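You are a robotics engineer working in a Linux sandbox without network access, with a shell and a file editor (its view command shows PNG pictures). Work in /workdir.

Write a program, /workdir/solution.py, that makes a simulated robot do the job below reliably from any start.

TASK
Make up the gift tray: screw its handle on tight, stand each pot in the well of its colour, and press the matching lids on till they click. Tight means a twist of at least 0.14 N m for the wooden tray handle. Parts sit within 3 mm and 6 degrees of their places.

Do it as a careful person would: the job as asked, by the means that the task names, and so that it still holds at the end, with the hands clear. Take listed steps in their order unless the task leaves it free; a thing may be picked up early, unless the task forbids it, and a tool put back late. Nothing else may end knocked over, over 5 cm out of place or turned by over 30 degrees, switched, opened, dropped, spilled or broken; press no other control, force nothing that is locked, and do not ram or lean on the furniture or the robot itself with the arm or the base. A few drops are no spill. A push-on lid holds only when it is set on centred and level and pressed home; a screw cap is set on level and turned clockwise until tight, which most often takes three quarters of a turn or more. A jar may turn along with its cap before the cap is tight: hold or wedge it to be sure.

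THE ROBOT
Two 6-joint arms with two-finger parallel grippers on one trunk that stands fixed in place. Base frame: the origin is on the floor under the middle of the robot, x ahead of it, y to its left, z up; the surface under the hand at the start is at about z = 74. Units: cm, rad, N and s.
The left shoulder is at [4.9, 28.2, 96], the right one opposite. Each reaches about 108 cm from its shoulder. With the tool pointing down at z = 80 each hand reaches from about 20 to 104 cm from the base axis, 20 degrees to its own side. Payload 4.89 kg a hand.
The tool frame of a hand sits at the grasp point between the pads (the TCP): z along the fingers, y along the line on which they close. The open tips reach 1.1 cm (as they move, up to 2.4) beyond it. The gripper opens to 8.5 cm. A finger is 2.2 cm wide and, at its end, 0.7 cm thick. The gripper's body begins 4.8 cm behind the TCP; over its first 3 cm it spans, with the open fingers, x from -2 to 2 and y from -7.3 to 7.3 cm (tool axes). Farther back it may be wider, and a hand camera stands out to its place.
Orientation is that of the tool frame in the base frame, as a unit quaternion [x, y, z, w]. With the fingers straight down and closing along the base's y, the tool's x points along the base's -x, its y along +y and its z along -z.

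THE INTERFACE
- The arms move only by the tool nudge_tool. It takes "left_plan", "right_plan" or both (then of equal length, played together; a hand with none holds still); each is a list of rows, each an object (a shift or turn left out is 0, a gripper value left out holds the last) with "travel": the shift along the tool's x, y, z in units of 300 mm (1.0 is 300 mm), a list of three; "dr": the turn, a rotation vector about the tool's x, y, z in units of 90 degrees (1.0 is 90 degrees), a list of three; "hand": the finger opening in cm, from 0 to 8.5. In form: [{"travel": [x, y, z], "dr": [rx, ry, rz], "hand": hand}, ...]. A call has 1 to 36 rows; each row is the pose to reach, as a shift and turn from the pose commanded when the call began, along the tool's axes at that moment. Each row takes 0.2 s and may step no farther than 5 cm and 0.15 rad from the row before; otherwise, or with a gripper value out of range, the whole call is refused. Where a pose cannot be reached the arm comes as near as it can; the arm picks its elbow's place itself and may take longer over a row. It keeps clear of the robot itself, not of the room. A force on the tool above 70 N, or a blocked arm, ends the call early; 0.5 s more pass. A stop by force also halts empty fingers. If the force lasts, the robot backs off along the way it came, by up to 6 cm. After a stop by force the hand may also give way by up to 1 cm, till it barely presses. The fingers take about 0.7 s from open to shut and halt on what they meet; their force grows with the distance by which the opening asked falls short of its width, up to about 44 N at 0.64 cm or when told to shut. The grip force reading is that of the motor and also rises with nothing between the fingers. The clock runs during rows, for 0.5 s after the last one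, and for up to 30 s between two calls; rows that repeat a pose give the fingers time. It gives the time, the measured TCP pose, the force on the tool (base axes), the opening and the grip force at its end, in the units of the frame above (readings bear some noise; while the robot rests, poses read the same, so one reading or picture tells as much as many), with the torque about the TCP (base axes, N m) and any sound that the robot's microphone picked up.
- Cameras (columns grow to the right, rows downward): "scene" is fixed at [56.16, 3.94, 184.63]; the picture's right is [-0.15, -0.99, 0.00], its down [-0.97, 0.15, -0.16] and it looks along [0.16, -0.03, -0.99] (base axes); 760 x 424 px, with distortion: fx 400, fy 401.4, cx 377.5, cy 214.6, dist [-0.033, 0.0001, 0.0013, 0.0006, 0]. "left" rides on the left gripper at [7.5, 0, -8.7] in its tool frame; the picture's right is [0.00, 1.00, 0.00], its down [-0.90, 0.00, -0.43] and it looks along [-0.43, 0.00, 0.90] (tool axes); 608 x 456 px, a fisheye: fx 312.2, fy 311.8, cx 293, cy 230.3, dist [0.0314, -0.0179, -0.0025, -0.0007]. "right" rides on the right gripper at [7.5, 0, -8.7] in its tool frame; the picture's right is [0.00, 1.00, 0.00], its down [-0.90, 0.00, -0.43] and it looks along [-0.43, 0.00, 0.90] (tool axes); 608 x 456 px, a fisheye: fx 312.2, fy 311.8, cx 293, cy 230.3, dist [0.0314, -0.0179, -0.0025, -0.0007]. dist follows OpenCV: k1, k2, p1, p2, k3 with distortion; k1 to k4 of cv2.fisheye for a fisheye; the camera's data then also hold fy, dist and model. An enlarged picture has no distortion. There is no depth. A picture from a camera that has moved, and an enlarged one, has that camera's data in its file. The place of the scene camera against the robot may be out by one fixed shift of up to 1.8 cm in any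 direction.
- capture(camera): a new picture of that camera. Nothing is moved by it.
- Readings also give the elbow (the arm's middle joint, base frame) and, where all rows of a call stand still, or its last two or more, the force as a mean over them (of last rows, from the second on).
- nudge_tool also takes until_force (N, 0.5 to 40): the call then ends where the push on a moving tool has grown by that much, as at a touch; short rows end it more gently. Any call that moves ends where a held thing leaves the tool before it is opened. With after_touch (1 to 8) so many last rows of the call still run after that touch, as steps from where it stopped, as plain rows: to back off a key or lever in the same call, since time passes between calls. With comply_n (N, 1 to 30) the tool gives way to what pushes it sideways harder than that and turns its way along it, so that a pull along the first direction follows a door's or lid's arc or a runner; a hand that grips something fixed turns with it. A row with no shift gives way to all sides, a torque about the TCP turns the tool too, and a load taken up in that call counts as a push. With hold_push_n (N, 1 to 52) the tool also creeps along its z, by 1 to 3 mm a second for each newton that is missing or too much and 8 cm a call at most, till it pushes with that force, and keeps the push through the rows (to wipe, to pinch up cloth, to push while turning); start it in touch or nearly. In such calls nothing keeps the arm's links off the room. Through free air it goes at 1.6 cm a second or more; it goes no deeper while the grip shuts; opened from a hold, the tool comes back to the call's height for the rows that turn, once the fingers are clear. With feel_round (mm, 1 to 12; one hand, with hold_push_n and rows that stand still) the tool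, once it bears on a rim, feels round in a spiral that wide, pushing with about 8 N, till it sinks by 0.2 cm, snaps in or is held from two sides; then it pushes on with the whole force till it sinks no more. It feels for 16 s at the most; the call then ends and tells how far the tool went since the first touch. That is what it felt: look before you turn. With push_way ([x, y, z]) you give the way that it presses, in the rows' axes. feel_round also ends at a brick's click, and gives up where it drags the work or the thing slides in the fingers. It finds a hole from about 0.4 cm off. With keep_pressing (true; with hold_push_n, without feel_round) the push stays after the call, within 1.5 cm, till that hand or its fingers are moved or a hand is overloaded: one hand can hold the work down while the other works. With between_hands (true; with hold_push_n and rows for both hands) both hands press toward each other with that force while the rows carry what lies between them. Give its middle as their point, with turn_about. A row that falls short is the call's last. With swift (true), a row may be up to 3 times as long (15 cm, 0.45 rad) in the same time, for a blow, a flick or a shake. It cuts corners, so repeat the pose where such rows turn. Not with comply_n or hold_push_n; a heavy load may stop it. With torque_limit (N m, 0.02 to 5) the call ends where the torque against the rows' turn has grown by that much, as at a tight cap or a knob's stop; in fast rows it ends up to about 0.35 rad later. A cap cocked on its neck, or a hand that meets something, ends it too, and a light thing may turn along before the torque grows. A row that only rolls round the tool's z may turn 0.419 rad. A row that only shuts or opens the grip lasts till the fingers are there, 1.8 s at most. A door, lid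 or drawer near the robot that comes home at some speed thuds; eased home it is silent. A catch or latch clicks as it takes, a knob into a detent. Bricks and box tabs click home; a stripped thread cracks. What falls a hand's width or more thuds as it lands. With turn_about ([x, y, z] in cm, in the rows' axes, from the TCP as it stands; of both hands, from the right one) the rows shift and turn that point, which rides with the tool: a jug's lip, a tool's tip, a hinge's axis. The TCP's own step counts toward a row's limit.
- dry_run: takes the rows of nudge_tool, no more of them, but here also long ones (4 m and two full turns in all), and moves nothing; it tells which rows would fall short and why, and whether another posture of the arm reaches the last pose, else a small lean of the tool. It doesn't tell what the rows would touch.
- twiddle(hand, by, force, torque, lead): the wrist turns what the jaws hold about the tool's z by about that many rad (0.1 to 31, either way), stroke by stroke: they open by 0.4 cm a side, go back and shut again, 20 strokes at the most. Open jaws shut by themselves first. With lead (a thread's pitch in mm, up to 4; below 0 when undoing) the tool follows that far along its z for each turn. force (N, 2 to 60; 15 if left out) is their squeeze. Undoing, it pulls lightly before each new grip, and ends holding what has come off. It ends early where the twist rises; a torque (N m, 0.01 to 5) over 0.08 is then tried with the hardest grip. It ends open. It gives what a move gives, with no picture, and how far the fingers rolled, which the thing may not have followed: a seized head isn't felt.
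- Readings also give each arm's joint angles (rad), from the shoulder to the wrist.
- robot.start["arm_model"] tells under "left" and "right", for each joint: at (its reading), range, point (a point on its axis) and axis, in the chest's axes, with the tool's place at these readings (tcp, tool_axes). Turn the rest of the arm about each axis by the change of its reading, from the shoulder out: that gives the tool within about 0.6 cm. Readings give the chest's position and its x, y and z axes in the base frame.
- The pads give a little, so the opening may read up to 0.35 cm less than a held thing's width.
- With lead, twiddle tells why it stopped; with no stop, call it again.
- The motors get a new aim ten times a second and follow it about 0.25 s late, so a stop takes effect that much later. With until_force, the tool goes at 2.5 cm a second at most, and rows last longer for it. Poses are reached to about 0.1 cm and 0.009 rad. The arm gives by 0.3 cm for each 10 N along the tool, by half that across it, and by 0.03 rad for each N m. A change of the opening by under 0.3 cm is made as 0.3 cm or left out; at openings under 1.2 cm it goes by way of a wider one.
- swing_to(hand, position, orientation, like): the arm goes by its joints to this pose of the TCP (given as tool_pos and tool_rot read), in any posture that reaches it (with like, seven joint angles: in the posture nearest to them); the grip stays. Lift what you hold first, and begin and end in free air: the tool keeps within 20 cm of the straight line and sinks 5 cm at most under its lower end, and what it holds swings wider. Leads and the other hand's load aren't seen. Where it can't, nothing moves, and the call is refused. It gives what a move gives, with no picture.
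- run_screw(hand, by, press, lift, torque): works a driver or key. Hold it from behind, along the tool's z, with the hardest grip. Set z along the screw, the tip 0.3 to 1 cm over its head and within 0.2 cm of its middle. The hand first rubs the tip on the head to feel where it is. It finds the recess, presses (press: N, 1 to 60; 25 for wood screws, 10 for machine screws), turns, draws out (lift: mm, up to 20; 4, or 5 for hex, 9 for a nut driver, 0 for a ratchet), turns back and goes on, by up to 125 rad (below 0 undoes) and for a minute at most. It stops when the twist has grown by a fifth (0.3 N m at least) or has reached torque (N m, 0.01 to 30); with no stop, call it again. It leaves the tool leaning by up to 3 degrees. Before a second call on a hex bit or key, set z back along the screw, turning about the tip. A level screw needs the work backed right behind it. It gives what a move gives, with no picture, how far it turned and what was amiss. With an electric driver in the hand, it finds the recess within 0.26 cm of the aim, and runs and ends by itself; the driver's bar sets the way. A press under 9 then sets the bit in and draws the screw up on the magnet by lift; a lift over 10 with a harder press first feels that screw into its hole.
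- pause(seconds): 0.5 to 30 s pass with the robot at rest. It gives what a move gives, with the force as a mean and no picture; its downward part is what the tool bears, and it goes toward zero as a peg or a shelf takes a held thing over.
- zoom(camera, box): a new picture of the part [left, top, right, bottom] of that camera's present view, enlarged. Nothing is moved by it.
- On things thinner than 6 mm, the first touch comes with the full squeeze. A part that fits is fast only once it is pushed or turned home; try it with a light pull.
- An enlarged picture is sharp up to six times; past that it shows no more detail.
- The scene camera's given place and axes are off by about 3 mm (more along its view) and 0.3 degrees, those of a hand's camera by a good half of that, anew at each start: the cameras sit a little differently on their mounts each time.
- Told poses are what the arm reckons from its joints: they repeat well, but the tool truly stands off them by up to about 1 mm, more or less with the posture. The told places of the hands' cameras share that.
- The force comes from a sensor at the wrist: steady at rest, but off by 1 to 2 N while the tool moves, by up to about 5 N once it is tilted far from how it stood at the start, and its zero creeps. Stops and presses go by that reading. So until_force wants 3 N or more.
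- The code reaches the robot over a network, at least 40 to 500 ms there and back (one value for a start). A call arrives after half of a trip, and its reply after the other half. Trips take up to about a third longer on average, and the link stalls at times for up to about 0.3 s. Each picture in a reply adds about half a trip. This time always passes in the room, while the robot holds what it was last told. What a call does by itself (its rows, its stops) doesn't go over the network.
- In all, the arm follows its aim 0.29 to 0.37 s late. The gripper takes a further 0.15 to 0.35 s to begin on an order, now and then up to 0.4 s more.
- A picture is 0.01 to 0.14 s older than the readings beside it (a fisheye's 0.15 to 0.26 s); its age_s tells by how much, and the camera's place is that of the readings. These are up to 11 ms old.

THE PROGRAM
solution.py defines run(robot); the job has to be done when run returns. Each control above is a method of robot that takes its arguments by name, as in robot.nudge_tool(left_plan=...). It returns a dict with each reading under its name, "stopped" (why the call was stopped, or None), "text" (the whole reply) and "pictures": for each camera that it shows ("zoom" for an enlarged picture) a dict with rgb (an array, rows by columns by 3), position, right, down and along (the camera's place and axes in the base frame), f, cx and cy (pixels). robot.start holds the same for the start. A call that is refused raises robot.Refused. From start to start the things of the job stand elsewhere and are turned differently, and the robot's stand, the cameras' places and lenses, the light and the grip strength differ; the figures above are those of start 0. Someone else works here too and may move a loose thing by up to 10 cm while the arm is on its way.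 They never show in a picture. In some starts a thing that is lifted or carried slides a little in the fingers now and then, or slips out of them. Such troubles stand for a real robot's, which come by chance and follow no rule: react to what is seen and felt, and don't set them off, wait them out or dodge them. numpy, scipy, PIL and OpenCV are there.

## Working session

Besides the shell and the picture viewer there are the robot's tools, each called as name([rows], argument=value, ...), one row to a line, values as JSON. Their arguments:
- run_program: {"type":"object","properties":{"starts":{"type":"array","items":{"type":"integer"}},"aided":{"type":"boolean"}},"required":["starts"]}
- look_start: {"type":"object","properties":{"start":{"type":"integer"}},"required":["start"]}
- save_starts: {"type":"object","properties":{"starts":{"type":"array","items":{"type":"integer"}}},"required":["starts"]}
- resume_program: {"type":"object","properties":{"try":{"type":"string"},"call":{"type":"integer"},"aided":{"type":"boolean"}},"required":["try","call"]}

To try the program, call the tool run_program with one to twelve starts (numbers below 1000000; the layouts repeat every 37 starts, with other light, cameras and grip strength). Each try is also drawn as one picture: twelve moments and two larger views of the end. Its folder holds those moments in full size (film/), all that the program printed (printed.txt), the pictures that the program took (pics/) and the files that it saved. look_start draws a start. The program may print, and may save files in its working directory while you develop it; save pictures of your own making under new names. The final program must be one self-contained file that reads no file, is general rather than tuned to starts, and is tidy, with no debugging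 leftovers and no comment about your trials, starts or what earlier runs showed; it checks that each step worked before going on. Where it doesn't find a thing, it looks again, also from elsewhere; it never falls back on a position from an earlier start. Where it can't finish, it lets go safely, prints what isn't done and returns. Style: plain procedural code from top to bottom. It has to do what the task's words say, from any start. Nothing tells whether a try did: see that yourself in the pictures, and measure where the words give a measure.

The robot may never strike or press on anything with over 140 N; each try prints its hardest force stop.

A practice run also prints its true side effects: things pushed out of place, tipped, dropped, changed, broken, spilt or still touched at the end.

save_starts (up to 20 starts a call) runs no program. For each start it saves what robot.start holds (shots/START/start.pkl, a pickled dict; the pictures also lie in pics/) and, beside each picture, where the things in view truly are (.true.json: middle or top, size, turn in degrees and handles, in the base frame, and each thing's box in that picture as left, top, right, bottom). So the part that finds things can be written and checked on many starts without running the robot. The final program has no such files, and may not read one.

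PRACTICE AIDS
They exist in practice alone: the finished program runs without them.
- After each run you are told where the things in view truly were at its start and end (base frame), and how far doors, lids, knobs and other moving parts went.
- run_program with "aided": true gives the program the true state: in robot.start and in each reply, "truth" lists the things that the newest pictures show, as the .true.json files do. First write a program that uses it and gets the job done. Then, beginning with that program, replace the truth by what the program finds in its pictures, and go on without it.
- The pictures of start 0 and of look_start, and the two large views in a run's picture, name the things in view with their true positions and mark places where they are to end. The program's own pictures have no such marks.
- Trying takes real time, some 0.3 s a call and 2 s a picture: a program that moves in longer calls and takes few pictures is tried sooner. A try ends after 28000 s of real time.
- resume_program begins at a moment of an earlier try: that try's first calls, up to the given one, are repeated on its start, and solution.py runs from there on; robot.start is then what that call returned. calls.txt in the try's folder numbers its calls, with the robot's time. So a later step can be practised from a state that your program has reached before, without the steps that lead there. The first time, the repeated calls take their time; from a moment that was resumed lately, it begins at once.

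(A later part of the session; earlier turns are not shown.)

```bash
cd /workdir && ls runs/015_start3 | head -30; grep -n "TROUBLE\|VIEW" runs/015_start3/log.txt | cut -c1-260 | head -40; sed -n '/#215 /,/#224 /p' runs/015_start3/log.txt | cut -c1-240
```

```text
calls.txt
film
film.png
log.txt
m0010_001_sight_dots.jpg
m0010_001_sight_dots.pk
m0012_002_sight_dots.jpg
m0012_002_sight_dots.pk
m0015_003_sight_dots.jpg
m0015_003_sight_dots.pk
m0019_004_sight_dots.jpg
m0019_004_sight_dots.pk
m0021_005_sight_dots.jpg
m0021_005_sight_dots.pk
m0026_006_sight_dots.jpg
m0026_006_sight_dots.pk
m0029_007_sight_dots.jpg
m0029_007_sight_dots.pk
m0032_008_sight_dots.jpg
m0032_008_sight_dots.pk
m0036_009_sight_dots.jpg
m0036_009_sight_dots.pk
m0038_010_sight_dots.jpg
m0038_010_sight_dots.pk
m0042_011_see_part.jpg
m0042_011_see_part.pk
m0045_012_see_part.jpg
m0045_012_see_part.pk
m0050_013_see_load.jpg
m0050_013_see_load.pk
5:VIEW #6 missing [] {'handle': [0.57, 0.36, 0.32, 0.39, 0.33, 0.33, 0.33], 'pot': [0.68, 0.64, 0.63, 0.57, 0.57, 0.56, 0.54, 0.56, 0.46, 0.44, 0.42, 0.42, 0.41, 0.39], 'lid': [0.76, 0.7, 0.65, 0.72, 0.72, 0.71, 0.66, 0.63, 0.48, 0.42, 0.41, 0.42, 0.4, 0.41]}
292:TROUBLE #221 in set_down RuntimeError('the green pot slipped out of the fingers')
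297:VIEW #227 missing [('pot', 'green')] {'handle': [0.57, 0.36, 0.32, 0.39, 0.33, 0.33, 0.33], 'pot': [0.7, 0.71, 0.63, 0.61, 0.6, 0.6, 0.53], 'lid': [0.77, 0.66, 0.7, 0.71, 0.72, 0.7, 0.67, 0.62, 0.59, 0.61, 0.56, 0.5, 0.51, 0.51]}
300:VIEW #230 missing [('pot', 'green')] {'handle': [0.57, 0.36, 0.32, 0.39, 0.33, 0.33, 0.33], 'pot': [0.5, 0.49, 0.43, 0.39, 0.38, 0.37, 0.3], 'lid': [0.77, 0.66, 0.7, 0.71, 0.72, 0.7, 0.67, 0.62, 0.59, 0.61, 0.56, 0.5, 0.51, 0.51]}
305:VIEW #235 missing [('pot', 'green')] {'handle': [0.57, 0.36, 0.32, 0.39, 0.33, 0.33, 0.33], 'pot': [0.63, 0.59, 0.57, 0.6, 0.42, 0.4, 0.3], 'lid': [0.77, 0.66, 0.7, 0.71, 0.72, 0.7, 0.67, 0.62, 0.59, 0.61, 0.56, 0.5, 0.51, 0.51]}
311:VIEW #241 missing [('pot', 'green')] {'handle': [0.57, 0.36, 0.32, 0.39, 0.33, 0.33, 0.33], 'pot': [0.53, 0.46, 0.5, 0.44, 0.46, 0.46, 0.4], 'lid': [0.77, 0.66, 0.7, 0.71, 0.72, 0.7, 0.67, 0.62, 0.59, 0.61, 0.56, 0.5, 0.51, 0.51]}
317:VIEW #247 missing [('pot', 'green')] {'handle': [0.57, 0.36, 0.32, 0.39, 0.33, 0.33, 0.33], 'pot': [0.54, 0.45, 0.4, 0.21, 0.21, 0.18, 0.19], 'lid': [0.77, 0.66, 0.7, 0.71, 0.72, 0.7, 0.67, 0.62, 0.59, 0.61, 0.56, 0.5, 0.51, 0.51]}
323:VIEW #253 missing [('pot', 'green')] {'handle': [0.57, 0.36, 0.32, 0.39, 0.33, 0.33, 0.33], 'pot': [0.68, 0.56, 0.54, 0.49, 0.46, 0.4, 0.4], 'lid': [0.77, 0.66, 0.7, 0.71, 0.72, 0.7, 0.67, 0.62, 0.59, 0.61, 0.56, 0.5, 0.51, 0.51]}
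327:TROUBLE #255 in fit_part RuntimeError('the green pot is not to be seen')
330:VIEW #259 missing [('pot', 'green')] {'handle': [0.57, 0.36, 0.32, 0.39, 0.33, 0.33, 0.33], 'pot': [0.7, 0.71, 0.63, 0.61, 0.6, 0.6, 0.53], 'lid': [0.77, 0.66, 0.7, 0.72, 0.71, 0.7, 0.62, 0.67, 0.61, 0.58, 0.56, 0.51, 0.51, 0.51]}
334:VIEW #263 missing [('pot', 'green')] {'handle': [0.57, 0.36, 0.32, 0.39, 0.33, 0.33, 0.33], 'pot': [0.5, 0.44, 0.44, 0.38, 0.37, 0.32, 0.32], 'lid': [0.77, 0.66, 0.7, 0.72, 0.71, 0.7, 0.62, 0.67, 0.61, 0.58, 0.56, 0.51, 0.51, 0.51]}
340:VIEW #269 missing [('pot', 'green')] {'handle': [0.57, 0.36, 0.32, 0.39, 0.33, 0.33, 0.33], 'pot': [0.62, 0.64, 0.58, 0.56, 0.42, 0.42, 0.28], 'lid': [0.77, 0.66, 0.7, 0.72, 0.71, 0.7, 0.62, 0.67, 0.61, 0.58, 0.56, 0.51, 0.51, 0.51]}
346:VIEW #275 missing [('pot', 'green')] {'handle': [0.57, 0.36, 0.32, 0.39, 0.33, 0.33, 0.33], 'pot': [0.56, 0.44, 0.47, 0.47, 0.44, 0.4, 0.4], 'lid': [0.77, 0.66, 0.7, 0.72, 0.71, 0.7, 0.62, 0.67, 0.61, 0.58, 0.56, 0.51, 0.51, 0.51]}
351:VIEW #280 missing [('pot', 'green')] {'handle': [0.57, 0.36, 0.32, 0.39, 0.33, 0.33, 0.33], 'pot': [0.52, 0.43, 0.43, 0.21, 0.2, 0.21, 0.19], 'lid': [0.77, 0.66, 0.7, 0.72, 0.71, 0.7, 0.62, 0.67, 0.61, 0.58, 0.56, 0.51, 0.51, 0.51]}
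357:VIEW #286 missing [('pot', 'green')] {'handle': [0.57, 0.36, 0.32, 0.39, 0.33, 0.33, 0.33], 'pot': [0.67, 0.55, 0.55, 0.51, 0.46, 0.41, 0.39], 'lid': [0.77, 0.66, 0.7, 0.72, 0.71, 0.7, 0.62, 0.67, 0.61, 0.58, 0.56, 0.51, 0.51, 0.51]}
361:TROUBLE #288 in fit_part RuntimeError('the green pot is not to be seen')
364:VIEW #292 missing [('pot', 'green')] {'handle': [0.57, 0.36, 0.32, 0.39, 0.33, 0.33, 0.33], 'pot': [0.7, 0.71, 0.63, 0.6, 0.6, 0.59, 0.53], 'lid': [0.77, 0.66, 0.7, 0.71, 0.71, 0.7, 0.68, 0.62, 0.61, 0.58, 0.57, 0.5, 0.5, 0.5]}
368:VIEW #296 missing [('pot', 'green')] {'handle': [0.57, 0.36, 0.32, 0.39, 0.33, 0.33, 0.33], 'pot': [0.5, 0.44, 0.43, 0.37, 0.38, 0.38, 0.31], 'lid': [0.77, 0.66, 0.7, 0.71, 0.71, 0.7, 0.68, 0.62, 0.61, 0.58, 0.57, 0.5, 0.5, 0.5]}
374:VIEW #302 missing [('pot', 'green')] {'handle': [0.57, 0.36, 0.32, 0.39, 0.33, 0.33, 0.33], 'pot': [0.62, 0.61, 0.57, 0.54, 0.42, 0.41, 0.31], 'lid': [0.77, 0.66, 0.7, 0.71, 0.71, 0.7, 0.68, 0.62, 0.61, 0.58, 0.57, 0.5, 0.5, 0.5]}
380:VIEW #308 missing [('pot', 'green')] {'handle': [0.57, 0.36, 0.32, 0.39, 0.33, 0.33, 0.33], 'pot': [0.57, 0.42, 0.49, 0.46, 0.46, 0.4, 0.43], 'lid': [0.77, 0.66, 0.7, 0.71, 0.71, 0.7, 0.68, 0.62, 0.61, 0.58, 0.57, 0.5, 0.5, 0.5]}
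385:VIEW #313 missing [('pot', 'green')] {'handle': [0.57, 0.36, 0.32, 0.39, 0.33, 0.33, 0.33], 'pot': [0.53, 0.46, 0.43, 0.2, 0.19, 0.18, 0.19], 'lid': [0.77, 0.66, 0.7, 0.71, 0.71, 0.7, 0.68, 0.62, 0.61, 0.58, 0.57, 0.5, 0.5, 0.5]}
391:VIEW #319 missing [('pot', 'green')] {'handle': [0.57, 0.36, 0.32, 0.39, 0.33, 0.33, 0.33], 'pot': [0.68, 0.54, 0.54, 0.52, 0.46, 0.42, 0.42], 'lid': [0.77, 0.66, 0.7, 0.71, 0.71, 0.7, 0.68, 0.62, 0.61, 0.58, 0.57, 0.5, 0.5, 0.5]}
395:TROUBLE #321 in fit_part RuntimeError('the green pot is not to be seen')
398:VIEW #325 missing [('pot', 'green')] {'handle': [0.57, 0.36, 0.32, 0.39, 0.33, 0.33, 0.33], 'pot': [0.7, 0.71, 0.63, 0.61, 0.6, 0.59, 0.53], 'lid': [0.77, 0.66, 0.71, 0.71, 0.71, 0.7, 0.68, 0.62, 0.62, 0.58, 0.56, 0.51, 0.51, 0.5]}
402:VIEW #329 missing [('pot', 'green')] {'handle': [0.57, 0.36, 0.32, 0.39, 0.33, 0.33, 0.33], 'pot': [0.51, 0.49, 0.44, 0.37, 0.36, 0.37, 0.3], 'lid': [0.77, 0.66, 0.71, 0.71, 0.71, 0.7, 0.68, 0.62, 0.62, 0.58, 0.56, 0.51, 0.51, 0.5]}
407:VIEW #334 missing [('pot', 'green')] {'handle': [0.57, 0.36, 0.32, 0.39, 0.33, 0.33, 0.33], 'pot': [0.63, 0.59, 0.63, 0.55, 0.43, 0.4, 0.29], 'lid': [0.77, 0.66, 0.71, 0.71, 0.71, 0.7, 0.68, 0.62, 0.62, 0.58, 0.56, 0.51, 0.51, 0.5]}
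413:VIEW #340 missing [('pot', 'green')] {'handle': [0.57, 0.36, 0.32, 0.39, 0.33, 0.33, 0.33], 'pot': [0.51, 0.48, 0.44, 0.49, 0.47, 0.44, 0.36], 'lid': [0.77, 0.66, 0.71, 0.71, 0.71, 0.7, 0.68, 0.62, 0.62, 0.58, 0.56, 0.51, 0.51, 0.5]}
419:VIEW #346 missing [('pot', 'green')] {'handle': [0.57, 0.36, 0.32, 0.39, 0.33, 0.33, 0.33], 'pot': [0.52, 0.45, 0.43, 0.21, 0.18, 0.16, 0.17], 'lid': [0.77, 0.66, 0.71, 0.71, 0.71, 0.7, 0.68, 0.62, 0.62, 0.58, 0.56, 0.51, 0.51, 0.5]}
424:VIEW #351 missing [('pot', 'green')] {'handle': [0.57, 0.36, 0.32, 0.39, 0.33, 0.33, 0.33], 'pot': [0.67, 0.56, 0.55, 0.51, 0.46, 0.42, 0.42], 'lid': [0.77, 0.66, 0.71, 0.71, 0.71, 0.7, 0.68, 0.62, 0.62, 0.58, 0.56, 0.51, 0.51, 0.5]}
428:TROUBLE #353 in fit_part RuntimeError('the green pot is not to be seen')
431:VIEW #357 missing [('pot', 'green')] {'handle': [0.57, 0.36, 0.32, 0.39, 0.33, 0.33, 0.33], 'pot': [0.7, 0.71, 0.63, 0.61, 0.6, 0.6, 0.53], 'lid': [0.77, 0.66, 0.7, 0.72, 0.71, 0.7, 0.62, 0.67, 0.61, 0.58, 0.56, 0.51, 0.51, 0.5]}
435:VIEW #361 missing [('pot', 'green')] {'handle': [0.57, 0.36, 0.32, 0.39, 0.33, 0.33, 0.33], 'pot': [0.5, 0.46, 0.4, 0.37, 0.36, 0.34, 0.29], 'lid': [0.77, 0.66, 0.7, 0.72, 0.71, 0.7, 0.62, 0.67, 0.61, 0.58, 0.56, 0.51, 0.51, 0.5]}
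441:VIEW #367 missing [('pot', 'green')] {'handle': [0.57, 0.36, 0.32, 0.39, 0.33, 0.33, 0.33], 'pot': [0.59, 0.61, 0.61, 0.57, 0.41, 0.41, 0.3], 'lid': [0.77, 0.66, 0.7, 0.72, 0.71, 0.7, 0.62, 0.67, 0.61, 0.58, 0.56, 0.51, 0.51, 0.5]}
447:VIEW #373 missing [('pot', 'green')] {'handle': [0.57, 0.36, 0.32, 0.39, 0.33, 0.33, 0.33], 'pot': [0.57, 0.46, 0.49, 0.46, 0.47, 0.43, 0.38], 'lid': [0.77, 0.66, 0.7, 0.72, 0.71, 0.7, 0.62, 0.67, 0.61, 0.58, 0.56, 0.51, 0.51, 0.5]}
453:VIEW #379 missing [('pot', 'green')] {'handle': [0.57, 0.36, 0.32, 0.39, 0.33, 0.33, 0.33], 'pot': [0.54, 0.5, 0.45, 0.2, 0.21, 0.19, 0.16], 'lid': [0.77, 0.66, 0.7, 0.72, 0.71, 0.7, 0.62, 0.67, 0.61, 0.58, 0.56, 0.51, 0.51, 0.5]}
459:VIEW #385 missing [('pot', 'green')] {'handle': [0.57, 0.36, 0.32, 0.39, 0.33, 0.33, 0.33], 'pot': [0.68, 0.54, 0.54, 0.52, 0.47, 0.43, 0.42], 'lid': [0.77, 0.66, 0.7, 0.72, 0.71, 0.7, 0.62, 0.67, 0.61, 0.58, 0.56, 0.51, 0.51, 0.5]}
505:TROUBLE #418 in pick_up RuntimeError('the yellow lid is not where it was')
510:VIEW #424 missing [('pot', 'green')] {'handle': [0.57, 0.36, 0.32, 0.39, 0.33, 0.33, 0.33], 'pot': [0.71, 0.63, 0.61, 0.6, 0.59, 0.53, 0.43], 'lid': [0.77, 0.66, 0.72, 0.7, 0.71, 0.65, 0.7, 0.62, 0.62, 0.56, 0.52, 0.51, 0.5]}
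513:VIEW #427 missing [('pot', 'green')] {'handle': [0.57, 0.36, 0.32, 0.39, 0.33, 0.33, 0.33], 'pot': [0.48, 0.43, 0.38, 0.38, 0.32, 0.28, 0.25], 'lid': [0.77, 0.66, 0.72, 0.7, 0.71, 0.65, 0.7, 0.62, 0.62, 0.56, 0.52, 0.51, 0.5]}
519:VIEW #433 missing [('pot', 'green')] {'handle': [0.57, 0.36, 0.32, 0.39, 0.33, 0.33, 0.33], 'pot': [0.59, 0.61, 0.56, 0.41, 0.38, 0.3, 0.3], 'lid': [0.77, 0.66, 0.72, 0.7, 0.71, 0.65, 0.7, 0.62, 0.62, 0.56, 0.52, 0.51, 0.5]}
  match #215 see_part score 0.51 [78.93, 24.16, 74.0] z[0.0, 0.0, 1.0] moved [0.03, -0.21, 0.0] 0.0s
  #216 519.4 g/pick_up/follow left [78.94, 24.11, 83.05] F [-0.4, 0.8, 0.6] gap 6.04 0.0   
  #217 522.2 pick_up/lower/follow left [78.99, 24.16, 78.37] F [-0.7, 0.3, 1.1] gap 6.0 0.0   
  match #218 see_part score 0.42 [78.93, 24.16, 74.0] z[0.0, 0.0, 1.0] moved [0.0, 0.0, 0.0] 0.0s
  #219 524.7 g/pick_up/set_fingers left [78.99, 24.16, 78.41] F [-0.9, 0.5, 3.7] gap 4.48 13.0   
SET_DOWN left real 451
  #220 526.1 set_down/travel/follow left [78.93, 24.19, 88.38] F [-0.5, 0.2, 0.1] gap 4.44 0.7   
  #221 526.7 set_down/travel/follow left [78.77, 23.47, 88.4] F [-0.6, 0.3, 0.5] gap 3.96 0.0   stopped in row 1 (left hand): the held thing left the tool; the commanded pose is now the measured one
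TROUBLE #221 in set_down RuntimeError('the green pot slipped out of the fingers')
CLEAR_HANDS real 453
  #222 528.6 g/clear_hands/set_fingers left [78.78, 23.47, 88.39] F [-0.6, 0.6, 0.4] gap 5.96 0.2 thud, thud, thud  
  #223 532.7 park/travel/follow left [35.99, 45.93, 102.14] F [-0.7, 0.2, 0.5] gap 5.96 0.0   
SURVEY real 456
VIEW #227 missing [('pot', 'green')] {'handle': [0.57, 0.36, 0.32, 0.39, 0.33, 0.33, 0.33], 'pot': [0.7, 0.71, 0.63, 0.61, 0.6, 0.6, 0.53], 'lid': [0.77, 0.66, 0.7, 0.71, 0.72, 0.7, 0.67, 0.62, 0.59, 0.61, 0.56, 0.5, 0.51, 0.51]}
  #228 536.7 g/survey/set_fingers left [36.02, 45.96, 102.15] F [-0.4, 0.3, 0.6] gap 8.52 0.0   
  #229 540.3 survey/travel/follow left [72.0, 25.02, 102.22] F [-0.2, 0.2, 0.6] gap 8.52 0.1   
VIEW #230 missing [('pot', 'green')] {'handle': [0.57, 0.36, 0.32, 0.39, 0.33, 0.33, 0.33], 'pot': [0.5, 0.49, 0.43, 0.39, 0.38, 0.37, 0.3], 'lid': [0.77, 0.66, 0.7, 0.71, 0.72, 0.7, 0.67, 0.62, 0.59, 0.61, 0.56, 0.5, 0.51, 0.51]}
  #231 544.6 park/travel/follow left [35.97, 45.89, 102.01] F [-0.2, -0.3, 0.7] gap 8.52 0.1   
  #232 545.5 park/travel/follow left [35.93, 45.97, 102.11] F [0.0, 0.1, 0.8] gap 8.52 0.0   
  #233 547.5 g/survey/set_fingers right [36.04, -46.0, 101.84] F [-0.2, 0.2, -0.4] gap 8.52 0.0   
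  #234 551.0 survey/travel/follow right [72.01, -27.95, 101.81] F [-0.4, 0.1, -0.3] gap 8.52 0.1   
VIEW #235 missing [('pot', 'green')] {'handle': [0.57, 0.36, 0.32, 0.39, 0.33, 0.33, 0.33], 'pot': [0.63, 0.59, 0.57, 0.6, 0.42, 0.4, 0.3], 'lid': [0.77, 0.66, 0.7, 0.71, 0.72, 0.7, 0.67, 0.62, 0.59, 0.61, 0.56, 0.5, 0.51, 0.51]}
  #236 555.3 park/travel/follow right [35.99, -46.19, 101.64] F [-0.1, 0.2, -0.3] gap 8.52 0.0   
  #237 556.2 park/travel/follow right [36.0, -45.98, 101.86] F [-0.3, -0.3, -0.5] gap 8.52 0.1   
  #238 557.5 g/survey/set_fingers left [35.96, 46.0, 102.18] F [-0.3, 0.4, 0.7] gap 8.52 0.1   
  #239 562.2 survey/travel/follow left [72.1, 0.14, 101.71] F [-1.1, 0.4, 0.6] gap 8.52 0.1   
  #240 563.1 survey/travel/follow left [72.07, 0.04, 102.18] F [-0.2, 0.4, 0.0] gap 8.52 0.0   
VIEW #241 missing [('pot', 'green')] {'handle': [0.57, 0.36, 0.32, 0.39, 0.33, 0.33, 0.33], 'pot': [0.53, 0.46, 0.5, 0.44, 0.46, 0.46, 0.4], 'lid': [0.77, 0.66, 0.7, 0.71, 0.72, 0.7, 0.67, 0.62, 0.59, 0.61, 0.56, 0.5, 0.51, 0.51]}
  #242 568.7 park/travel/follow left [35.85, 45.79, 102.14] F [-0.1, 0.3, 0.5] gap 8.52 0.1   
  #243 569.5 park/travel/follow left [35.98, 46.07, 102.13] F [-0.1, 0.0, 0.4] gap 8.52 0.0   
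  #244 570.9 g/survey/set_fingers left [35.98, 46.07, 102.15] F [-0.2, 0.2, 0.4] gap 8.52 0.0   
  #245 575.2 survey/travel/follow left [88.0, 31.99, 102.33] F [-0.5, 0.3, 0.3] gap 8.52 0.1   
  #246 576.1 survey/travel/follow left [88.02, 32.0, 102.13] F [-0.5, 0.5, 0.7] gap 8.52 0.0   
VIEW #247 missing [('pot', 'green')] {'handle': [0.57, 0.36, 0.32, 0.39, 0.33, 0.33, 0.33], 'pot': [0.54, 0.45, 0.4, 0.21, 0.21, 0.18, 0.19], 'lid': [0.77, 0.66, 0.7, 0.71, 0.72, 0.7, 0.67, 0.62, 0.59, 0.61, 0.56, 0.5, 0.51, 0.51]}
  #248 581.3 park/travel/follow left [35.96, 46.0, 102.29] F [-0.7, 0.3, 0.4] gap 8.52 0.0   
  #249 582.2 park/travel/follow left [35.98, 45.99, 102.29] F [-0.5, 0.2, 0.1] gap 8.52 0.1   
  #250 583.5 g/survey/set_fingers right [36.0, -45.96, 101.85] F [-0.2, 0.0, -0.1] gap 8.52 0.1   
  #251 587.8 survey/travel/follow right [87.96, -34.88, 101.83] F [-0.8, 0.0, -0.4] gap 8.52 0.1   
  #252 588.7 survey/travel/follow right [88.02, -35.07, 101.79] F [-0.4, 0.3, -0.3] gap 8.52 0.1   
VIEW #253 missing [('pot', 'green')] {'handle': [0.57, 0.36, 0.32, 0.39, 0.33, 0.33, 0.33], 'pot': [0.68, 0.56, 0.54, 0.49, 0.46, 0.4, 0.4], 'lid': [0.77, 0.66, 0.7, 0.71, 0.72, 0.7, 0.67, 0.62, 0.59, 0.61, 0.56, 0.5, 0.51, 0.51]}
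  #254 593.8 park/travel/follow right [35.98, -46.03, 101.96] F [0.0, -0.1, -0.3] gap 8.48 0.1   
  #255 594.7 park/travel/follow right [36.01, -46.03, 101.89] F [0.0, -0.3, -0.3] gap 8.52 0.0   
FIT_PART ('pot', 'green') real 494
TROUBLE #255 in fit_part RuntimeError('the green pot is not to be seen')
CLEAR_HANDS real 494
SURVEY real 494
VIEW #259 missing [('pot', 'green')] {'handle': [0.57, 0.36, 0.32, 0.39, 0.33, 0.33, 0.33], 'pot': [0.7, 0.71, 0.63, 0.61, 0.6, 0.6, 0.53], 'lid': [0.77, 0.66, 0.7, 0.72, 0.71, 0.7, 0.62, 0.67, 0.61, 0.58, 0.56, 0.51, 0.51, 0.51]}
  #260 598.1 g/survey/set_fingers left [36.01, 45.97, 102.28] F [-0.7, 0.2, 0.8] gap 8.52 0.1   
  #261 601.8 survey/travel/follow left [72.1, 25.15, 102.15] F [-0.2, 0.5, 0.6] gap 8.52 0.2   
  #262 602.7 survey/travel/follow left [72.05, 25.03, 102.15] F [-0.2, 0.7, 0.7] gap 8.52 0.0   
VIEW #263 missing [('pot', 'green')] {'handle': [0.57, 0.36, 0.32, 0.39, 0.33, 0.33, 0.33], 'pot': [0.5, 0.44, 0.44, 0.38, 0.37, 0.32, 0.32], 'lid': [0.77, 0.66, 0.7, 0.72, 0.71, 0.7, 0.62, 0.67, 0.61, 0.58, 0.56, 0.51, 0.51, 0.51]}
  #264 607.0 park/travel/follow left [35.81, 45.79, 102.23] F [-0.3, 0.0, 0.8] gap 8.52 0.1   
  #265 607.8 park/travel/follow left [36.06, 46.08, 102.25] F [-0.6, 0.1, 0.3] gap 8.52 0.1   
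  #266 609.1 g/survey/set_fingers right [35.99, -46.01, 101.9] F [0.0, 0.1, -0.5] gap 8.52 0.0   
< truncated lines 125-642 >
...#713 1413.8 park/travel/follow right [36.04, -46.03, 101.82] F [-0.4, 0.4, -0.8] gap 6.48 0.0   
SURVEY real 1058
VIEW #717 missing [('pot', 'green'), ('lid', 'red')] {'handle': [0.57, 0.36, 0.32, 0.39, 0.33, 0.33, 0.33], 'pot': [0.71, 0.63, 0.6, 0.43, 0.38, 0.29, 0.28], 'lid': [0.77, 0.72, 0.7, 0.66, 0.66, 0.71, 0.65, 0.63, 0.62, 0.56, 0.51]}
  #718 1417.2 g/survey/set_fingers left [35.96, 46.05, 102.21] F [-0.4, 0.0, 0.4] gap 8.52 0.0   
  #719 1420.7 survey/travel/follow left [72.06, 25.1, 102.06] F [-0.5, 0.4, 1.0] gap 8.52 0.1   
  #720 1421.6 survey/travel/follow left [72.0, 24.98, 102.13] F [-0.6, 0.3, 0.5] gap 8.52 0.1   
VIEW #721 missing [('pot', 'green')] {'handle': [0.57, 0.36, 0.32, 0.39, 0.33, 0.33, 0.33], 'pot': [0.36, 0.3, 0.28, 0.27, 0.23, 0.23, 0.21], 'lid': [0.54, 0.47, 0.43, 0.42, 0.34, 0.34, 0.25]}
  #722 1426.1 park/travel/follow left [36.0, 46.05, 102.29] F [-0.2, -0.1, 0.8] gap 8.52 0.0   
  #723 1427.0 park/travel/follow left [36.02, 46.06, 102.2] F [0.2, 0.1, 0.9] gap 8.52 0.1   
  #724 1428.7 g/survey/set_fingers right [36.03, -46.03, 101.81] F [-0.5, 0.1, -0.8] gap 8.48 0.0   
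  #725 1433.1 survey/travel/follow right [71.97, -27.93, 101.83] F [-0.7, 0.1, -0.7] gap 8.48 0.1   
VIEW #726 missing [('pot', 'green')] {'handle': [0.57, 0.36, 0.32, 0.39, 0.33, 0.33, 0.33], 'pot': [0.63, 0.58, 0.53, 0.41, 0.29, 0.28, 0.26], 'lid': [0.54, 0.47, 0.43, 0.42, 0.34, 0.34, 0.25]}
  #727 1437.5 park/travel/follow right [36.05, -46.26, 101.81] F [-0.2, -0.2, -0.8] gap 8.48 0.1   
  #728 1438.4 park/travel/follow right [35.98, -46.05, 101.82] F [-0.6, -0.1, -0.4] gap 8.48 0.1   
  #729 1439.7 g/survey/set_fingers left [36.02, 46.06, 102.2] F [-0.1, 0.5, 0.9] gap 8.52 0.0   
  #730 1444.4 survey/travel/follow left [72.15, 0.04, 102.16] F [-0.5, 0.3, 0.4] gap 8.52 0.0   
  #731 1445.3 survey/travel/follow left [72.02, 0.01, 102.17] F [-0.3, 0.4, 0.5] gap 8.52 0.1   
VIEW #732 missing [('pot', 'green')] {'handle': [0.57, 0.36, 0.32, 0.39, 0.33, 0.33, 0.33], 'pot': [0.55, 0.43, 0.39, 0.43, 0.34, 0.28, 0.23], 'lid': [0.54, 0.47, 0.43, 0.42, 0.34, 0.34, 0.25]}
  #733 1450.8 park/travel/follow left [35.99, 45.98, 102.03] F [0.1, -0.2, 0.5] gap 8.52 0.0   
  #734 1451.7 park/travel/follow left [36.07, 46.07, 102.19] F [-0.1, 0.1, 0.6] gap 8.52 0.1   
  #735 1453.0 g/survey/set_fingers left [36.07, 46.06, 102.2] F [-0.2, -0.2, 0.8] gap 8.52 0.1   
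  #736 1457.3 survey/travel/follow left [88.02, 32.29, 102.09] F [-1.2, 0.3, 1.0] gap 8.52 0.0   
  #737 1458.2 survey/travel/follow left [88.03, 31.99, 102.17] F [-0.4, 0.2, 0.5] gap 8.52 0.1   
VIEW #738 missing [('pot', 'green')] {'handle': [0.57, 0.36, 0.32, 0.39, 0.33, 0.33, 0.33], 'pot': [0.19, 0.19, 0.17, 0.17, 0.16, 0.16, 0.16], 'lid': [0.54, 0.47, 0.43, 0.42, 0.34, 0.34, 0.25]}
  #739 1463.2 park/travel/follow left [35.94, 45.91, 102.16] F [0.2, 0.3, 0.9] gap 8.52 0.1   
  #740 1464.2 park/travel/follow left [36.02, 46.03, 102.28] F [-0.2, -0.1, -0.1] gap 8.52 0.2   
  #741 1466.3 g/survey/set_fingers right [35.99, -46.0, 101.89] F [-0.4, -0.1, -0.6] gap 8.48 0.1   
  #742 1470.6 survey/travel/follow right [88.03, -35.18, 101.75] F [-0.8, -0.1, -0.2] gap 8.48 0.1   
  #743 1471.5 survey/travel/follow right [87.97, -35.0, 101.89] F [-0.4, 0.0, -0.5] gap 8.48 0.1   
VIEW #744 missing [('pot', 'green')] {'handle': [0.57, 0.36, 0.32, 0.39, 0.33, 0.33, 0.33], 'pot': [0.66, 0.51, 0.46, 0.36, 0.33, 0.29, 0.3], 'lid': [0.54, 0.47, 0.43, 0.42, 0.34, 0.34, 0.25]}
  #745 1476.6 park/travel/follow right [36.01, -46.0, 101.53] F [-0.4, 0.3, 0.0] gap 8.48 0.1   
  #746 1477.5 park/travel/follow right [36.03, -46.02, 101.87] F [-0.5, -0.1, -0.9] gap 8.48 0.0   
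FIT_PART ('lid', 'black') real 1094
  plan ('lid', 'black') cost 1.5 right tilt -0
PICK_UP right ('lid', 'black') real 1095
  #747 1482.1 pick_up/travel/follow right [84.26, -40.94, 81.72] F [-0.9, 0.0, -0.7] gap 8.48 0.1   
  #748 1483.0 pick_up/travel/follow right [84.34, -41.27, 81.89] F [-0.5, 0.2, -0.5] gap 8.48 0.1   
  #749 1484.7 g/pick_up/set_fingers right [84.33, -41.27, 81.89] F [-0.7, 0.1, -0.3] gap 6.48 0.0   
  match #750 see_part score 0.67 [84.35, -41.03, 74.0] z[0.0, 0.0, 1.0] moved [-0.05, 0.2, 0.0] 0.0s
  #751 1485.7 g/pick_up/follow right [84.36, -41.04, 81.89] F [-0.4, -0.2, -0.6] gap 6.48 0.1   
  #752 1489.0 pick_up/lower/follow right [84.41, -40.96, 76.05] F [-0.6, 0.1, -0.2] gap 6.48 0.2   
  match #753 see_part score 0.55 [84.38, -41.03, 74.0] z[0.0, 0.0, 1.0] moved [0.03, 0.0, 0.0] 0.0s
  #754 1490.9 g/pick_up/set_fingers right [84.41, -40.97, 76.05] F [-0.6, 0.3, -0.2] gap 5.4 19.4   
SET_DOWN right real 1102
  #755 1492.5 set_down/travel/follow right [84.32, -40.95, 89.94] F [-0.6, -0.2, -1.0] gap 5.4 19.9   
  #756 1495.0 set_down/travel/follow right [85.17, -16.31, 90.13] F [-0.4, 0.1, -0.4] gap 5.4 19.4   
  #757 1495.8 set_down/travel/follow right [85.4, -16.33, 86.7] F [-0.5, -0.2, -0.7] gap 5.4 19.5   
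  match #758 see_load score 0.59 [85.4, -16.46, 84.65] z[-0.003, 0.005, 1.0] moved [0.0, -0.05, 0.0] 0.0s
  match #758 see_load score 0.63 [85.4, -16.5, 84.71] z[-0.003, 0.005, 1.0] moved [0.01, -0.09, 0.06] 0.0s
  match #758 see_load score 0.55 [85.41, -16.22, 84.33] z[-0.043, -0.126, 0.991] moved [0.01, 0.19, -0.32] 0.2s
  match #758 see_part score 0.74 [84.25, -19.78, 74.73] z[0.0, 0.0, 1.0] moved [-0.02, -0.05, 0.0] 0.0s
  #759 1497.3 set_down/travel/follow right [85.38, -16.38, 89.97] F [-0.4, 0.1, -0.7] gap 5.4 19.6   
  #760 1498.7 set_down/travel/follow right [84.25, -19.62, 90.11] F [-0.6, 0.1, -1.0] gap 5.4 18.9   
  #761 1499.8 set_down/travel/follow right [84.23, -19.63, 83.05] F [-0.5, 0.0, -0.3] gap 5.4 19.0   
  #762 1503.1 set_down/lower/follow right [84.27, -19.66, 80.17] F [-0.9, 0.4, 0.9] gap 5.4 19.0   stopped in row 13 (right hand): the force on the tool changed by as much as was asked; the commanded pose now 
  #763 1504.6 set_down/let_go/set_fingers right [84.27, -19.66, 80.17] F [-0.9, -0.3, -0.2] gap 6.52 0.0   
CHECK_SEAT right ('lid', 'black') real 1114
  #764 1505.5 check_seat/travel/follow right [84.3, -19.67, 82.57] F [-0.6, 0.1, -1.2] gap 6.52 0.0   
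  #765 1506.4 check_seat/travel/follow right [84.16, -19.68, 82.66] F [-0.5, 0.0, -0.8] gap 6.52 0.1   
  #766 1507.3 check_seat/travel/follow right [84.29, -19.67, 82.57] F [-0.7, 0.0, -0.7] gap 6.52 0.0   
  match #767 check_seat score 0.53 [84.27, -19.74, 78.1] z[0.0, 0.0, 1.0] moved [0.02, 0.04, -0.03] 0.0s
PRESS_HOME ('lid', 'black') real 1117
  #768 1509.9 g/press_home/set_fingers right [84.29, -19.68, 82.58] F [-0.8, 0.1, -0.3] gap 0.0 26.1   
  #769 1510.8 press_home/travel/follow right [84.3, -19.66, 83.21] F [-0.8, 0.0, -0.7] gap 0.0 26.3   
  #770 1511.7 press_home/travel/follow right [84.31, -19.77, 83.18] F [-0.7, 0.1, -0.9] gap 0.0 27.1   
  #771 1513.5 press_home/lower/follow right [84.23, -19.67, 81.68] F [-0.6, -0.3, 0.2] gap 0.0 23.2   stopped in row 5 (right hand): the force on the tool changed by as much as was asked; the commanded pose now l
  #772 1515.4 g/press_home/press right [84.29, -19.63, 81.65] F [-3.0, -0.3, 13.1] gap 0.0 23.3   
  #773 1517.3 g/press_home/press right [84.32, -19.63, 81.62] F [-2.9, -0.1, 19.6] gap 0.0 23.1   
  #774 1519.2 g/press_home/press right [84.36, -19.62, 81.52] F [-6.1, -0.6, 30.5] gap 0.0 22.6 snap  
  #775 1520.1 g/press_home/follow right [84.27, -19.69, 82.79] F [-0.7, -0.4, -1.0] gap 0.0 26.7   
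FIT_PART ('lid', 'white') real 1128
  plan ('lid', 'white') cost 1.6 right tilt -0
PICK_UP right ('lid', 'white') real 1128
  #776 1523.3 pick_up/travel/follow right [65.89, -47.87, 83.32] F [-0.4, 0.0, -0.6] gap 0.0 26.5   
  #777 1524.2 pick_up/travel/follow right [66.0, -47.69, 83.07] F [-0.6, 0.0, -0.6] gap 0.0 26.5   
  #778 1526.3 g/pick_up/set_fingers right [66.0, -47.69, 83.07] F [-0.5, 0.0, -0.6] gap 6.48 0.0   
  match #779 see_part score 0.57 [66.0, -47.54, 74.0] z[0.0, 0.0, 1.0] moved [0.07, 0.25, 0.0] 0.0s
  #780 1527.3 g/pick_up/follow right [65.98, -47.61, 83.07] F [-0.8, 0.0, -0.8] gap 6.48 0.0   
  #781 1531.1 pick_up/lower/follow right [65.95, -47.49, 76.04] F [-0.4, 0.0, -0.3] gap 6.48 0.1   
  match #782 see_part score 0.45 [65.95, -47.5, 74.0] z[0.0, 0.0, 1.0] moved [-0.05, 0.04, 0.0] 0.0s
  #783 1533.6 g/pick_up/set_fingers right [65.95, -47.49, 76.06] F [-0.4, 0.2, -0.1] gap 5.4 19.3   
SET_DOWN right real 1136
  #784 1535.2 set_down/travel/follow right [65.9, -47.49, 90.07] F [-0.5, 0.0, -1.0] gap 5.4 19.6   
  #785 1538.3 set_down/travel/follow right [81.02, -19.93, 90.05] F [-0.2, -0.1, -0.4] gap 5.4 19.1   
  #786 1539.2 set_down/travel/follow right [81.05, -19.91, 86.74] F [-0.5, 0.0, -0.4] gap 5.4 19.2   
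  match #787 see_load score 0.58 [81.11, -19.96, 84.68] z[0.0, 0.003, 1.0] moved [0.06, -0.04, -0.0] 0.0s
  match #787 see_load score 0.61 [81.06, -19.97, 84.74] z[0.0, 0.003, 1.0] moved [0.01, -0.05, 0.06] 0.0s
  match #787 see_load score 0.61 [81.13, -19.95, 84.64] z[-0.041, -0.017, 0.999] moved [0.08, -0.04, -0.04] 0.2s
  match #787 see_part score 0.82 [77.81, -21.39, 74.73] z[0.0, 0.0, 1.0] moved [0.0, 0.02, 0.0] 0.0s
  #788 1542.0 set_down/travel/follow right [77.72, -21.35, 83.02] F [-0.5, -0.2, -1.0] gap 5.4 20.0   
  #789 1545.3 set_down/lower/follow right [77.81, -21.31, 80.2] F [-0.5, 0.0, 0.4] gap 5.4 19.7   stopped in row 12 (right hand): the force on the tool changed by as much as was asked; the commanded pose now 
  #790 1547.0 set_down/let_go/set_fingers right [77.8, -21.31, 80.21] F [-0.6, -0.2, -0.6] gap 6.52 0.0   
CHECK_SEAT right ('lid', 'white') real 1150
  #791 1547.9 check_seat/travel/follow right [77.74, -21.35, 82.62] F [-0.4, 0.2, -1.3] gap 6.52 0.0   
  #792 1548.8 check_seat/travel/follow right [77.81, -21.23, 82.63] F [-0.5, 0.1, -1.0] gap 6.52 0.0   
  #793 1549.7 check_seat/travel/follow right [77.84, -21.33, 82.62] F [-0.6, 0.0, -0.8] gap 6.52 0.1   
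  match #794 check_seat score 0.73 [77.81, -21.39, 78.24] z[0.0, 0.0, 1.0] moved [0.0, 0.0, 0.12] 0.0s
PRESS_HOME ('lid', 'white') real 1152
  #795 1552.1 g/press_home/set_fingers right [77.83, -21.36, 82.59] F [-0.6, 0.0, -0.7] gap 0.0 18.3   
  #796 1553.0 press_home/travel/follow right [77.82, -21.35, 83.22] F [-0.5, 0.0, -1.0] gap 0.0 16.8   
  #797 1554.1 press_home/travel/follow right [77.82, -21.34, 83.22] F [-0.4, 0.0, -1.0] gap 0.0 17.8   
  #798 1555.9 press_home/lower/follow right [77.73, -21.42, 81.69] F [-0.3, -0.5, 0.6] gap 0.0 23.2   stopped in row 5 (right hand): the force on the tool changed by as much as was asked; the commanded pose now l
  #799 1557.8 g/press_home/press right [77.84, -21.39, 81.65] F [-2.1, -0.5, 11.5] gap 0.0 22.9   
  #800 1559.7 g/press_home/press right [77.84, -21.4, 81.53] F [-3.3, -0.6, 18.9] gap 0.0 23.1 snap  
  #801 1560.7 g/press_home/follow right [77.72, -21.43, 83.47] F [-0.4, 0.1, -0.9] gap 0.0 17.6   
FIT_PART ('lid', 'orange') real 1161
  plan ('lid', 'orange') cost 1.0 right tilt -0
PICK_UP right ('lid', 'orange') real 1161
  #802 1563.7 pick_up/travel/follow right [78.2, -51.29, 83.16] F [-0.8, -0.1, -0.7] gap 0.0 17.9   
  #803 1564.6 pick_up/travel/follow right [78.11, -51.29, 83.24] F [-0.5, 0.2, -1.1] gap 0.0 18.0   
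  #804 1567.1 g/pick_up/set_fingers right [78.1, -51.26, 83.23] F [-0.6, 0.2, -0.6] gap 6.56 0.1   
  match #805 see_part score 0.65 [78.16, -51.11, 74.0] z[0.0, 0.0, 1.0] moved [0.02, 0.2, 0.0] 0.0s
  #806 1568.2 g/pick_up/follow right [78.14, -51.07, 83.21] F [-0.3, 0.2, -0.6] gap 6.56 0.0   
  #807 1572.0 pick_up/lower/follow right [78.12, -51.13, 76.0] F [-0.7, 0.1, -0.5] gap 6.56 0.1   
  match #808 see_part score 0.57 [78.21, -51.07, 74.0] z[0.0, 0.0, 1.0] moved [0.05, 0.03, 0.0] 0.0s
  #809 1574.7 g/pick_up/set_fingers right [78.12, -51.13, 76.01] F [-0.9, 0.4, 2.1] gap 5.44 19.2   
SET_DOWN right real 1170
  #810 1576.2 set_down/travel/follow right [78.19, -51.14, 89.93] F [-0.4, 0.2, -0.9] gap 5.44 19.2   
  #811 1579.3 set_down/travel/follow right [75.77, -18.62, 90.02] F [-0.8, -0.4, -0.9] gap 5.44 18.8   
  #812 1580.2 set_down/travel/follow right [75.51, -18.57, 86.72] F [-0.7, 0.2, -0.9] gap 5.44 19.2   
  match #813 see_load score 0.61 [75.63, -18.67, 84.71] z[-0.004, -0.0, 1.0] moved [0.02, -0.07, 0.0] 0.0s
  match #813 see_load score 0.61 [75.6, -18.66, 84.78] z[-0.004, -0.0, 1.0] moved [-0.01, -0.06, 0.07] 0.0s
  match #813 see_load score 0.63 [75.61, -18.67, 84.74] z[-0.024, 0.003, 1.0] moved [0.0, -0.07, 0.03] 0.2s
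  match #813 see_part score 0.78 [72.3, -18.07, 74.73] z[0.0, 0.0, 1.0] moved [0.05, -0.05, 0.0] 0.0s
  #814 1581.8 set_down/travel/follow right [75.53, -18.58, 89.93] F [-0.8, -0.1, -1.1] gap 5.44 19.1   
  #815 1583.0 set_down/travel/follow right [72.27, -17.93, 90.05] F [-0.2, 0.1, -0.7] gap 5.44 18.7   
  #816 1584.2 set_down/travel/follow right [72.12, -17.95, 83.0] F [-0.5, 0.1, -0.7] gap 5.44 18.9   
  #817 1587.4 set_down/lower/follow right [72.22, -18.01, 80.14] F [-0.4, 0.1, 0.2] gap 5.44 18.7   stopped in row 12 (right hand): the force on the tool changed by as much as was asked; the commanded pose now 
  #818 1589.1 set_down/let_go/set_fingers right [72.22, -18.01, 80.14] F [-0.6, 0.0, -0.5] gap 6.56 0.0   
CHECK_SEAT right ('lid', 'orange') real 1183
  #819 1590.0 check_seat/travel/follow right [72.2, -18.01, 82.57] F [-0.8, 0.0, -1.3] gap 6.56 0.0   
  #820 1590.9 check_seat/travel/follow right [72.19, -18.0, 82.56] F [-0.5, -0.1, -1.2] gap 6.56 0.0   
  match #821 check_seat score 0.68 [72.25, -18.11, 78.22] z[0.0, 0.0, 1.0] moved [-0.05, -0.04, 0.1] 0.0s
PRESS_HOME ('lid', 'orange') real 1184
  #822 1593.3 g/press_home/set_fingers right [72.2, -17.99, 82.58] F [-0.6, -0.1, -0.7] gap 0.0 26.5   
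  #823 1594.2 press_home/travel/follow right [72.22, -18.0, 83.22] F [-0.8, 0.1, -1.1] gap 0.0 26.2   
  #824 1595.1 press_home/travel/follow right [72.24, -18.12, 83.2] F [-0.5, 0.0, -0.9] gap 0.0 26.7   
  #825 1596.9 press_home/lower/follow right [72.23, -18.09, 81.7] F [-0.5, 0.0, 0.2] gap 0.0 23.4   stopped in row 5 (right hand): the force on the tool changed by as much as was asked; the commanded pose now l
  #826 1598.8 g/press_home/press right [72.32, -18.07, 81.65] F [-1.9, -0.1, 11.9] gap 0.0 22.8   
  #827 1600.7 g/press_home/press right [72.3, -18.06, 81.52] F [-2.5, -0.4, 19.6] gap 0.0 22.9 snap  
  #828 1601.6 g/press_home/follow right [72.32, -18.12, 83.5] F [-0.4, 0.0, -1.0] gap 0.0 26.8   
CLEAR_HANDS real 1193
  #829 1603.7 g/clear_hands/set_fingers right [72.27, -18.11, 83.56] F [-0.4, -0.2, -0.9] gap 6.0 0.1   
  #830 1607.8 park/travel/follow right [36.1, -46.14, 101.8] F [-0.3, 0.3, -0.7] gap 6.0 0.0   
  #831 1608.7 park/travel/follow right [36.01, -46.08, 101.8] F [-0.2, 0.3, -0.7] gap 6.0 0.0   
END real 1196 1608.7 {'scene': array([-0.11075884, -0.20124557,  0.        ]), 'left': array([ 0.        ,  0.        , -0.17284236]), 'right': array([ 0.01483595, -0.01070615,  0.16939146])} {'scene': (array([0., 0., 0.]), array([0., 0., 0
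```

```bash
cd /workdir && ls runs/015_start3/*.png runs/015_start3/film; sed -n '/#503 /,/#516 /p' runs/015_start3/log.txt | cut -c1-260; grep -n "^ *\(21[7-9]\|22[0-2]\|51[0-4]\)" runs/015_start3/calls.txt | cut -c1-400
```

```text
runs/015_start3/film.png

runs/015_start3/film:
00_0s.png
01_44s.png
02_84s.png
03_126s.png
04_298s.png
05_420s.png
06_519s.png
07_719s.png
08_988s.png
09_1219s.png
10_1426s.png
11_1609s.png
  #503 1044.8 g/press_home/follow right [85.82, -7.79, 83.76] F [-0.3, 0.0, -0.9] gap 0.0 26.6   
FIT_PART ('lid', 'red') real 800
  plan ('lid', 'red') cost 1.8 right tilt -0
PICK_UP right ('lid', 'red') real 800
  #504 1050.0 pick_up/travel/follow right [67.81, -39.37, 83.29] F [-0.2, 0.1, -0.4] gap 0.0 26.1   
  #505 1050.9 pick_up/travel/follow right [65.38, -39.86, 83.24] F [-0.2, 0.0, -0.6] gap 0.0 26.2   
  #506 1053.0 g/pick_up/set_fingers right [65.4, -39.85, 83.23] F [0.1, 0.2, -0.6] gap 6.52 0.2   
  match #507 see_part score 0.64 [65.51, -39.71, 74.0] z[0.0, 0.0, 1.0] moved [0.09, 0.15, 0.0] 0.0s
  #508 1054.1 g/pick_up/follow right [65.48, -39.69, 83.21] F [-0.1, 0.4, -0.3] gap 6.52 0.0   
  #509 1058.0 pick_up/lower/follow right [65.51, -39.75, 75.98] F [-0.3, 0.0, -0.3] gap 6.52 0.1   
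  match #510 see_part score 0.53 [65.57, -39.66, 74.0] z[0.0, 0.0, 1.0] moved [0.06, 0.05, 0.0] 0.0s
  #511 1059.8 g/pick_up/set_fingers right [65.49, -39.76, 76.05] F [-0.1, 0.1, 1.7] gap 5.4 18.5   
SET_DOWN right real 810
  #512 1061.4 set_down/travel/follow right [65.51, -39.68, 90.03] F [0.1, 0.2, -0.9] gap 5.4 18.8   
  #513 1063.6 set_down/travel/follow right [76.52, -24.06, 89.99] F [-0.6, -0.3, -0.4] gap 4.88 0.0 thud  stopped in row 8 (right hand): the held thing left the tool; the commanded pose is now the measured one
TROUBLE #513 in set_down RuntimeError('the red lid slipped out of the fingers')
CLEAR_HANDS real 813
  #514 1065.3 g/clear_hands/set_fingers right [76.49, -24.07, 89.96] F [-0.6, -0.1, -0.4] gap 6.08 0.1   
  #515 1069.2 park/travel/follow right [35.97, -45.95, 101.75] F [-0.2, 0.2, -0.6] gap 6.08 0.0   
  #516 1070.1 park/travel/follow right [36.01, -46.07, 101.89] F [-0.1, 0.3, -0.4] gap 6.08 0.1   
217:217 522.2 s nudge_tool
218:218 522.3 s zoom
219:219 524.7 s nudge_tool
220:220 526.1 s nudge_tool
221:221 526.7 s nudge_tool
222:222 528.6 s nudge_tool
510:510 1058.0 s zoom
511:511 1059.8 s nudge_tool
512:512 1061.4 s nudge_tool
513:513 1063.6 s nudge_tool
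514:514 1065.3 s nudge_tool
```

```bash
cd /workdir && ls runs/015_start3 | grep -v "\.pk" | sed -n '/m05[2-9]/p' | head -30 | tr '\n' ' '; cat dev/ld.py dev/mont.py; ls runs/015_start3/pics | head -5; ls runs/015_start3/pics | wc -l; ls runs; nproc; free -g | head -2
```

```text
m0534_094_see_part.jpg m0537_095_see_part.jpg m0542_096_see_load.jpg m0542_097_see_load.jpg m0542_098_see_load.jpg m0542_099_see_part.jpg m0550_100_see_load.jpg m0550_101_see_load.jpg m0550_102_see_load.jpg m0550_103_see_part.jpg m0558_104_see_load.jpg m0558_105_see_load.jpg m0558_106_see_load.jpg m0558_107_see_part.jpg m0566_108_see_load.jpg m0566_109_see_load.jpg m0566_110_see_load.jpg m0566_111_see_part.jpg m0574_112_see_load.jpg m0574_113_see_load.jpg m0574_114_see_load.jpg m0574_115_see_part.jpg m0582_116_see_load.jpg m0582_117_see_load.jpg m0582_118_see_load.jpg m0582_119_see_part.jpg m0590_120_check_seat.jpg import sys,pickle,glob,time
exec(open('/workdir/dev/final.py').read())
np.set_printoptions(suppress=True,precision=3,linewidth=170)
def load(f):
    d=pickle.load(open(f,'rb'));k='picture' if 'picture' in d else 'view'
    d[k]['rgb']=cv2.imdecode(d[k]['rgb'],1);return d
def files(run,pat): return sorted(glob.glob(f'/workdir/runs/{run}/{pat}.pk'))
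def draw(pic,items,size=None):
    im=np.ascontiguousarray((255*(pic['rgb'][:,:,::-1]/255.)**.7).astype(np.uint8))
    for (sh,p),c in zip(items,[(0,255,255),(255,0,255),(255,255,0)]*9):
        for u in project(pic,placed(p,contour(pic,sh,p)[0])): cv2.circle(im,tuple(np.round(np.clip(u,-999,9999)*8).astype(int).tolist()),7,c,-1,cv2.LINE_AA,3)
    return im
def montage(ims,cols,size,out='/workdir/tmp/a.png'):
    ims=[cv2.resize(i,None,fx=size/max(i.shape[:2]),fy=size/max(i.shape[:2]),interpolation=cv2.INTER_AREA) for i in ims]
    h=max(i.shape[0] for i in ims);w=max(i.shape[1] for i in ims)
    ims=[cv2.copyMakeBorder(i,0,h-i.shape[0],0,w-i.shape[1],0) for i in ims]
    while len(ims)%cols: ims.append(ims[0]*0)
    cv2.imwrite(out,np.vstack([np.hstack(ims[j:j+cols]) for j in range(0,len(ims),cols)]))
import sys,pickle,cv2,numpy as np
def load(f):
    if f.endswith('.pkl'): return pickle.load(open(f,'rb'))[0]['rgb'][:,:,::-1]
    return cv2.imread(f)
out,cols,size=sys.argv[1],int(sys.argv[2]),int(sys.argv[3])
ims=[]
for f in sys.argv[4:]:
    im=load(f);s=size/max(im.shape[:2]);im=cv2.resize(im,None,fx=s,fy=s,interpolation=cv2.INTER_AREA)
    im=np.ascontiguousarray(im);cv2.putText(im,f.split('/')[-1][:-4],(4,16),0,.5,(0,255,255),1);ims.append(im)
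h=max(i.shape[0] for i in ims);w=max(i.shape[1] for i in ims)
ims=[cv2.copyMakeBorder(i,0,h-i.shape[0],0,w-i.shape[1],0) for i in ims]
while len(ims)%cols: ims.append(ims[0]*0)
cv2.imwrite(out,np.vstack([np.hstack(ims[j:j+cols]) for j in range(0,len(ims),cols)]))
000_left.json
000_left.png
000_right.json
000_right.png
000_scene.json
374
002_start0
003_start0
004_start0
005_start0
006_start0
007_start0
008_start0
009_start0
010_start0
011_start0
012_start16
012_start2
012_start9
013_start0
014_start0
015_start1
015_start2
015_start3
015_start4
2
               total        used        free      shared  buff/cache   available
Mem:               3           0           3           0           0           3
```

View /workdir/runs/015_start3/view0520.jpg

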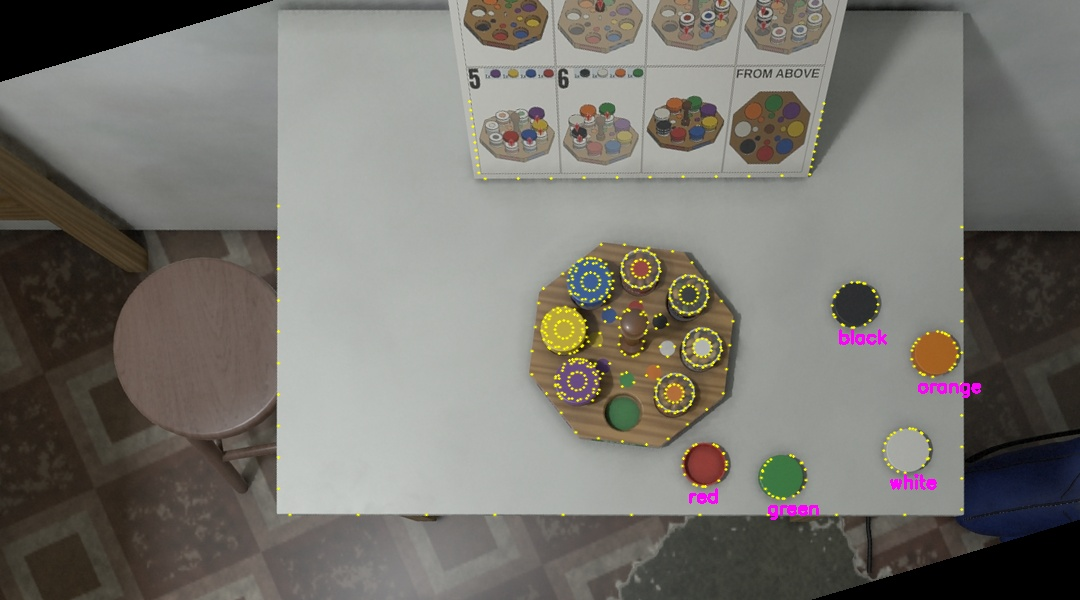

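```bash
cd /workdir && R=runs/015_start3; python3 dev/mont.py tmp/a.png 3 480 $R/m0534_094_see_part.jpg $R/m0537_095_see_part.jpg $R/m0542_096_see_load.jpg $R/m0590_120_check_seat.jpg $R/m0215_*see_part.jpg $R/m0218_*see_part.jpg
```

```text
(no output)
```

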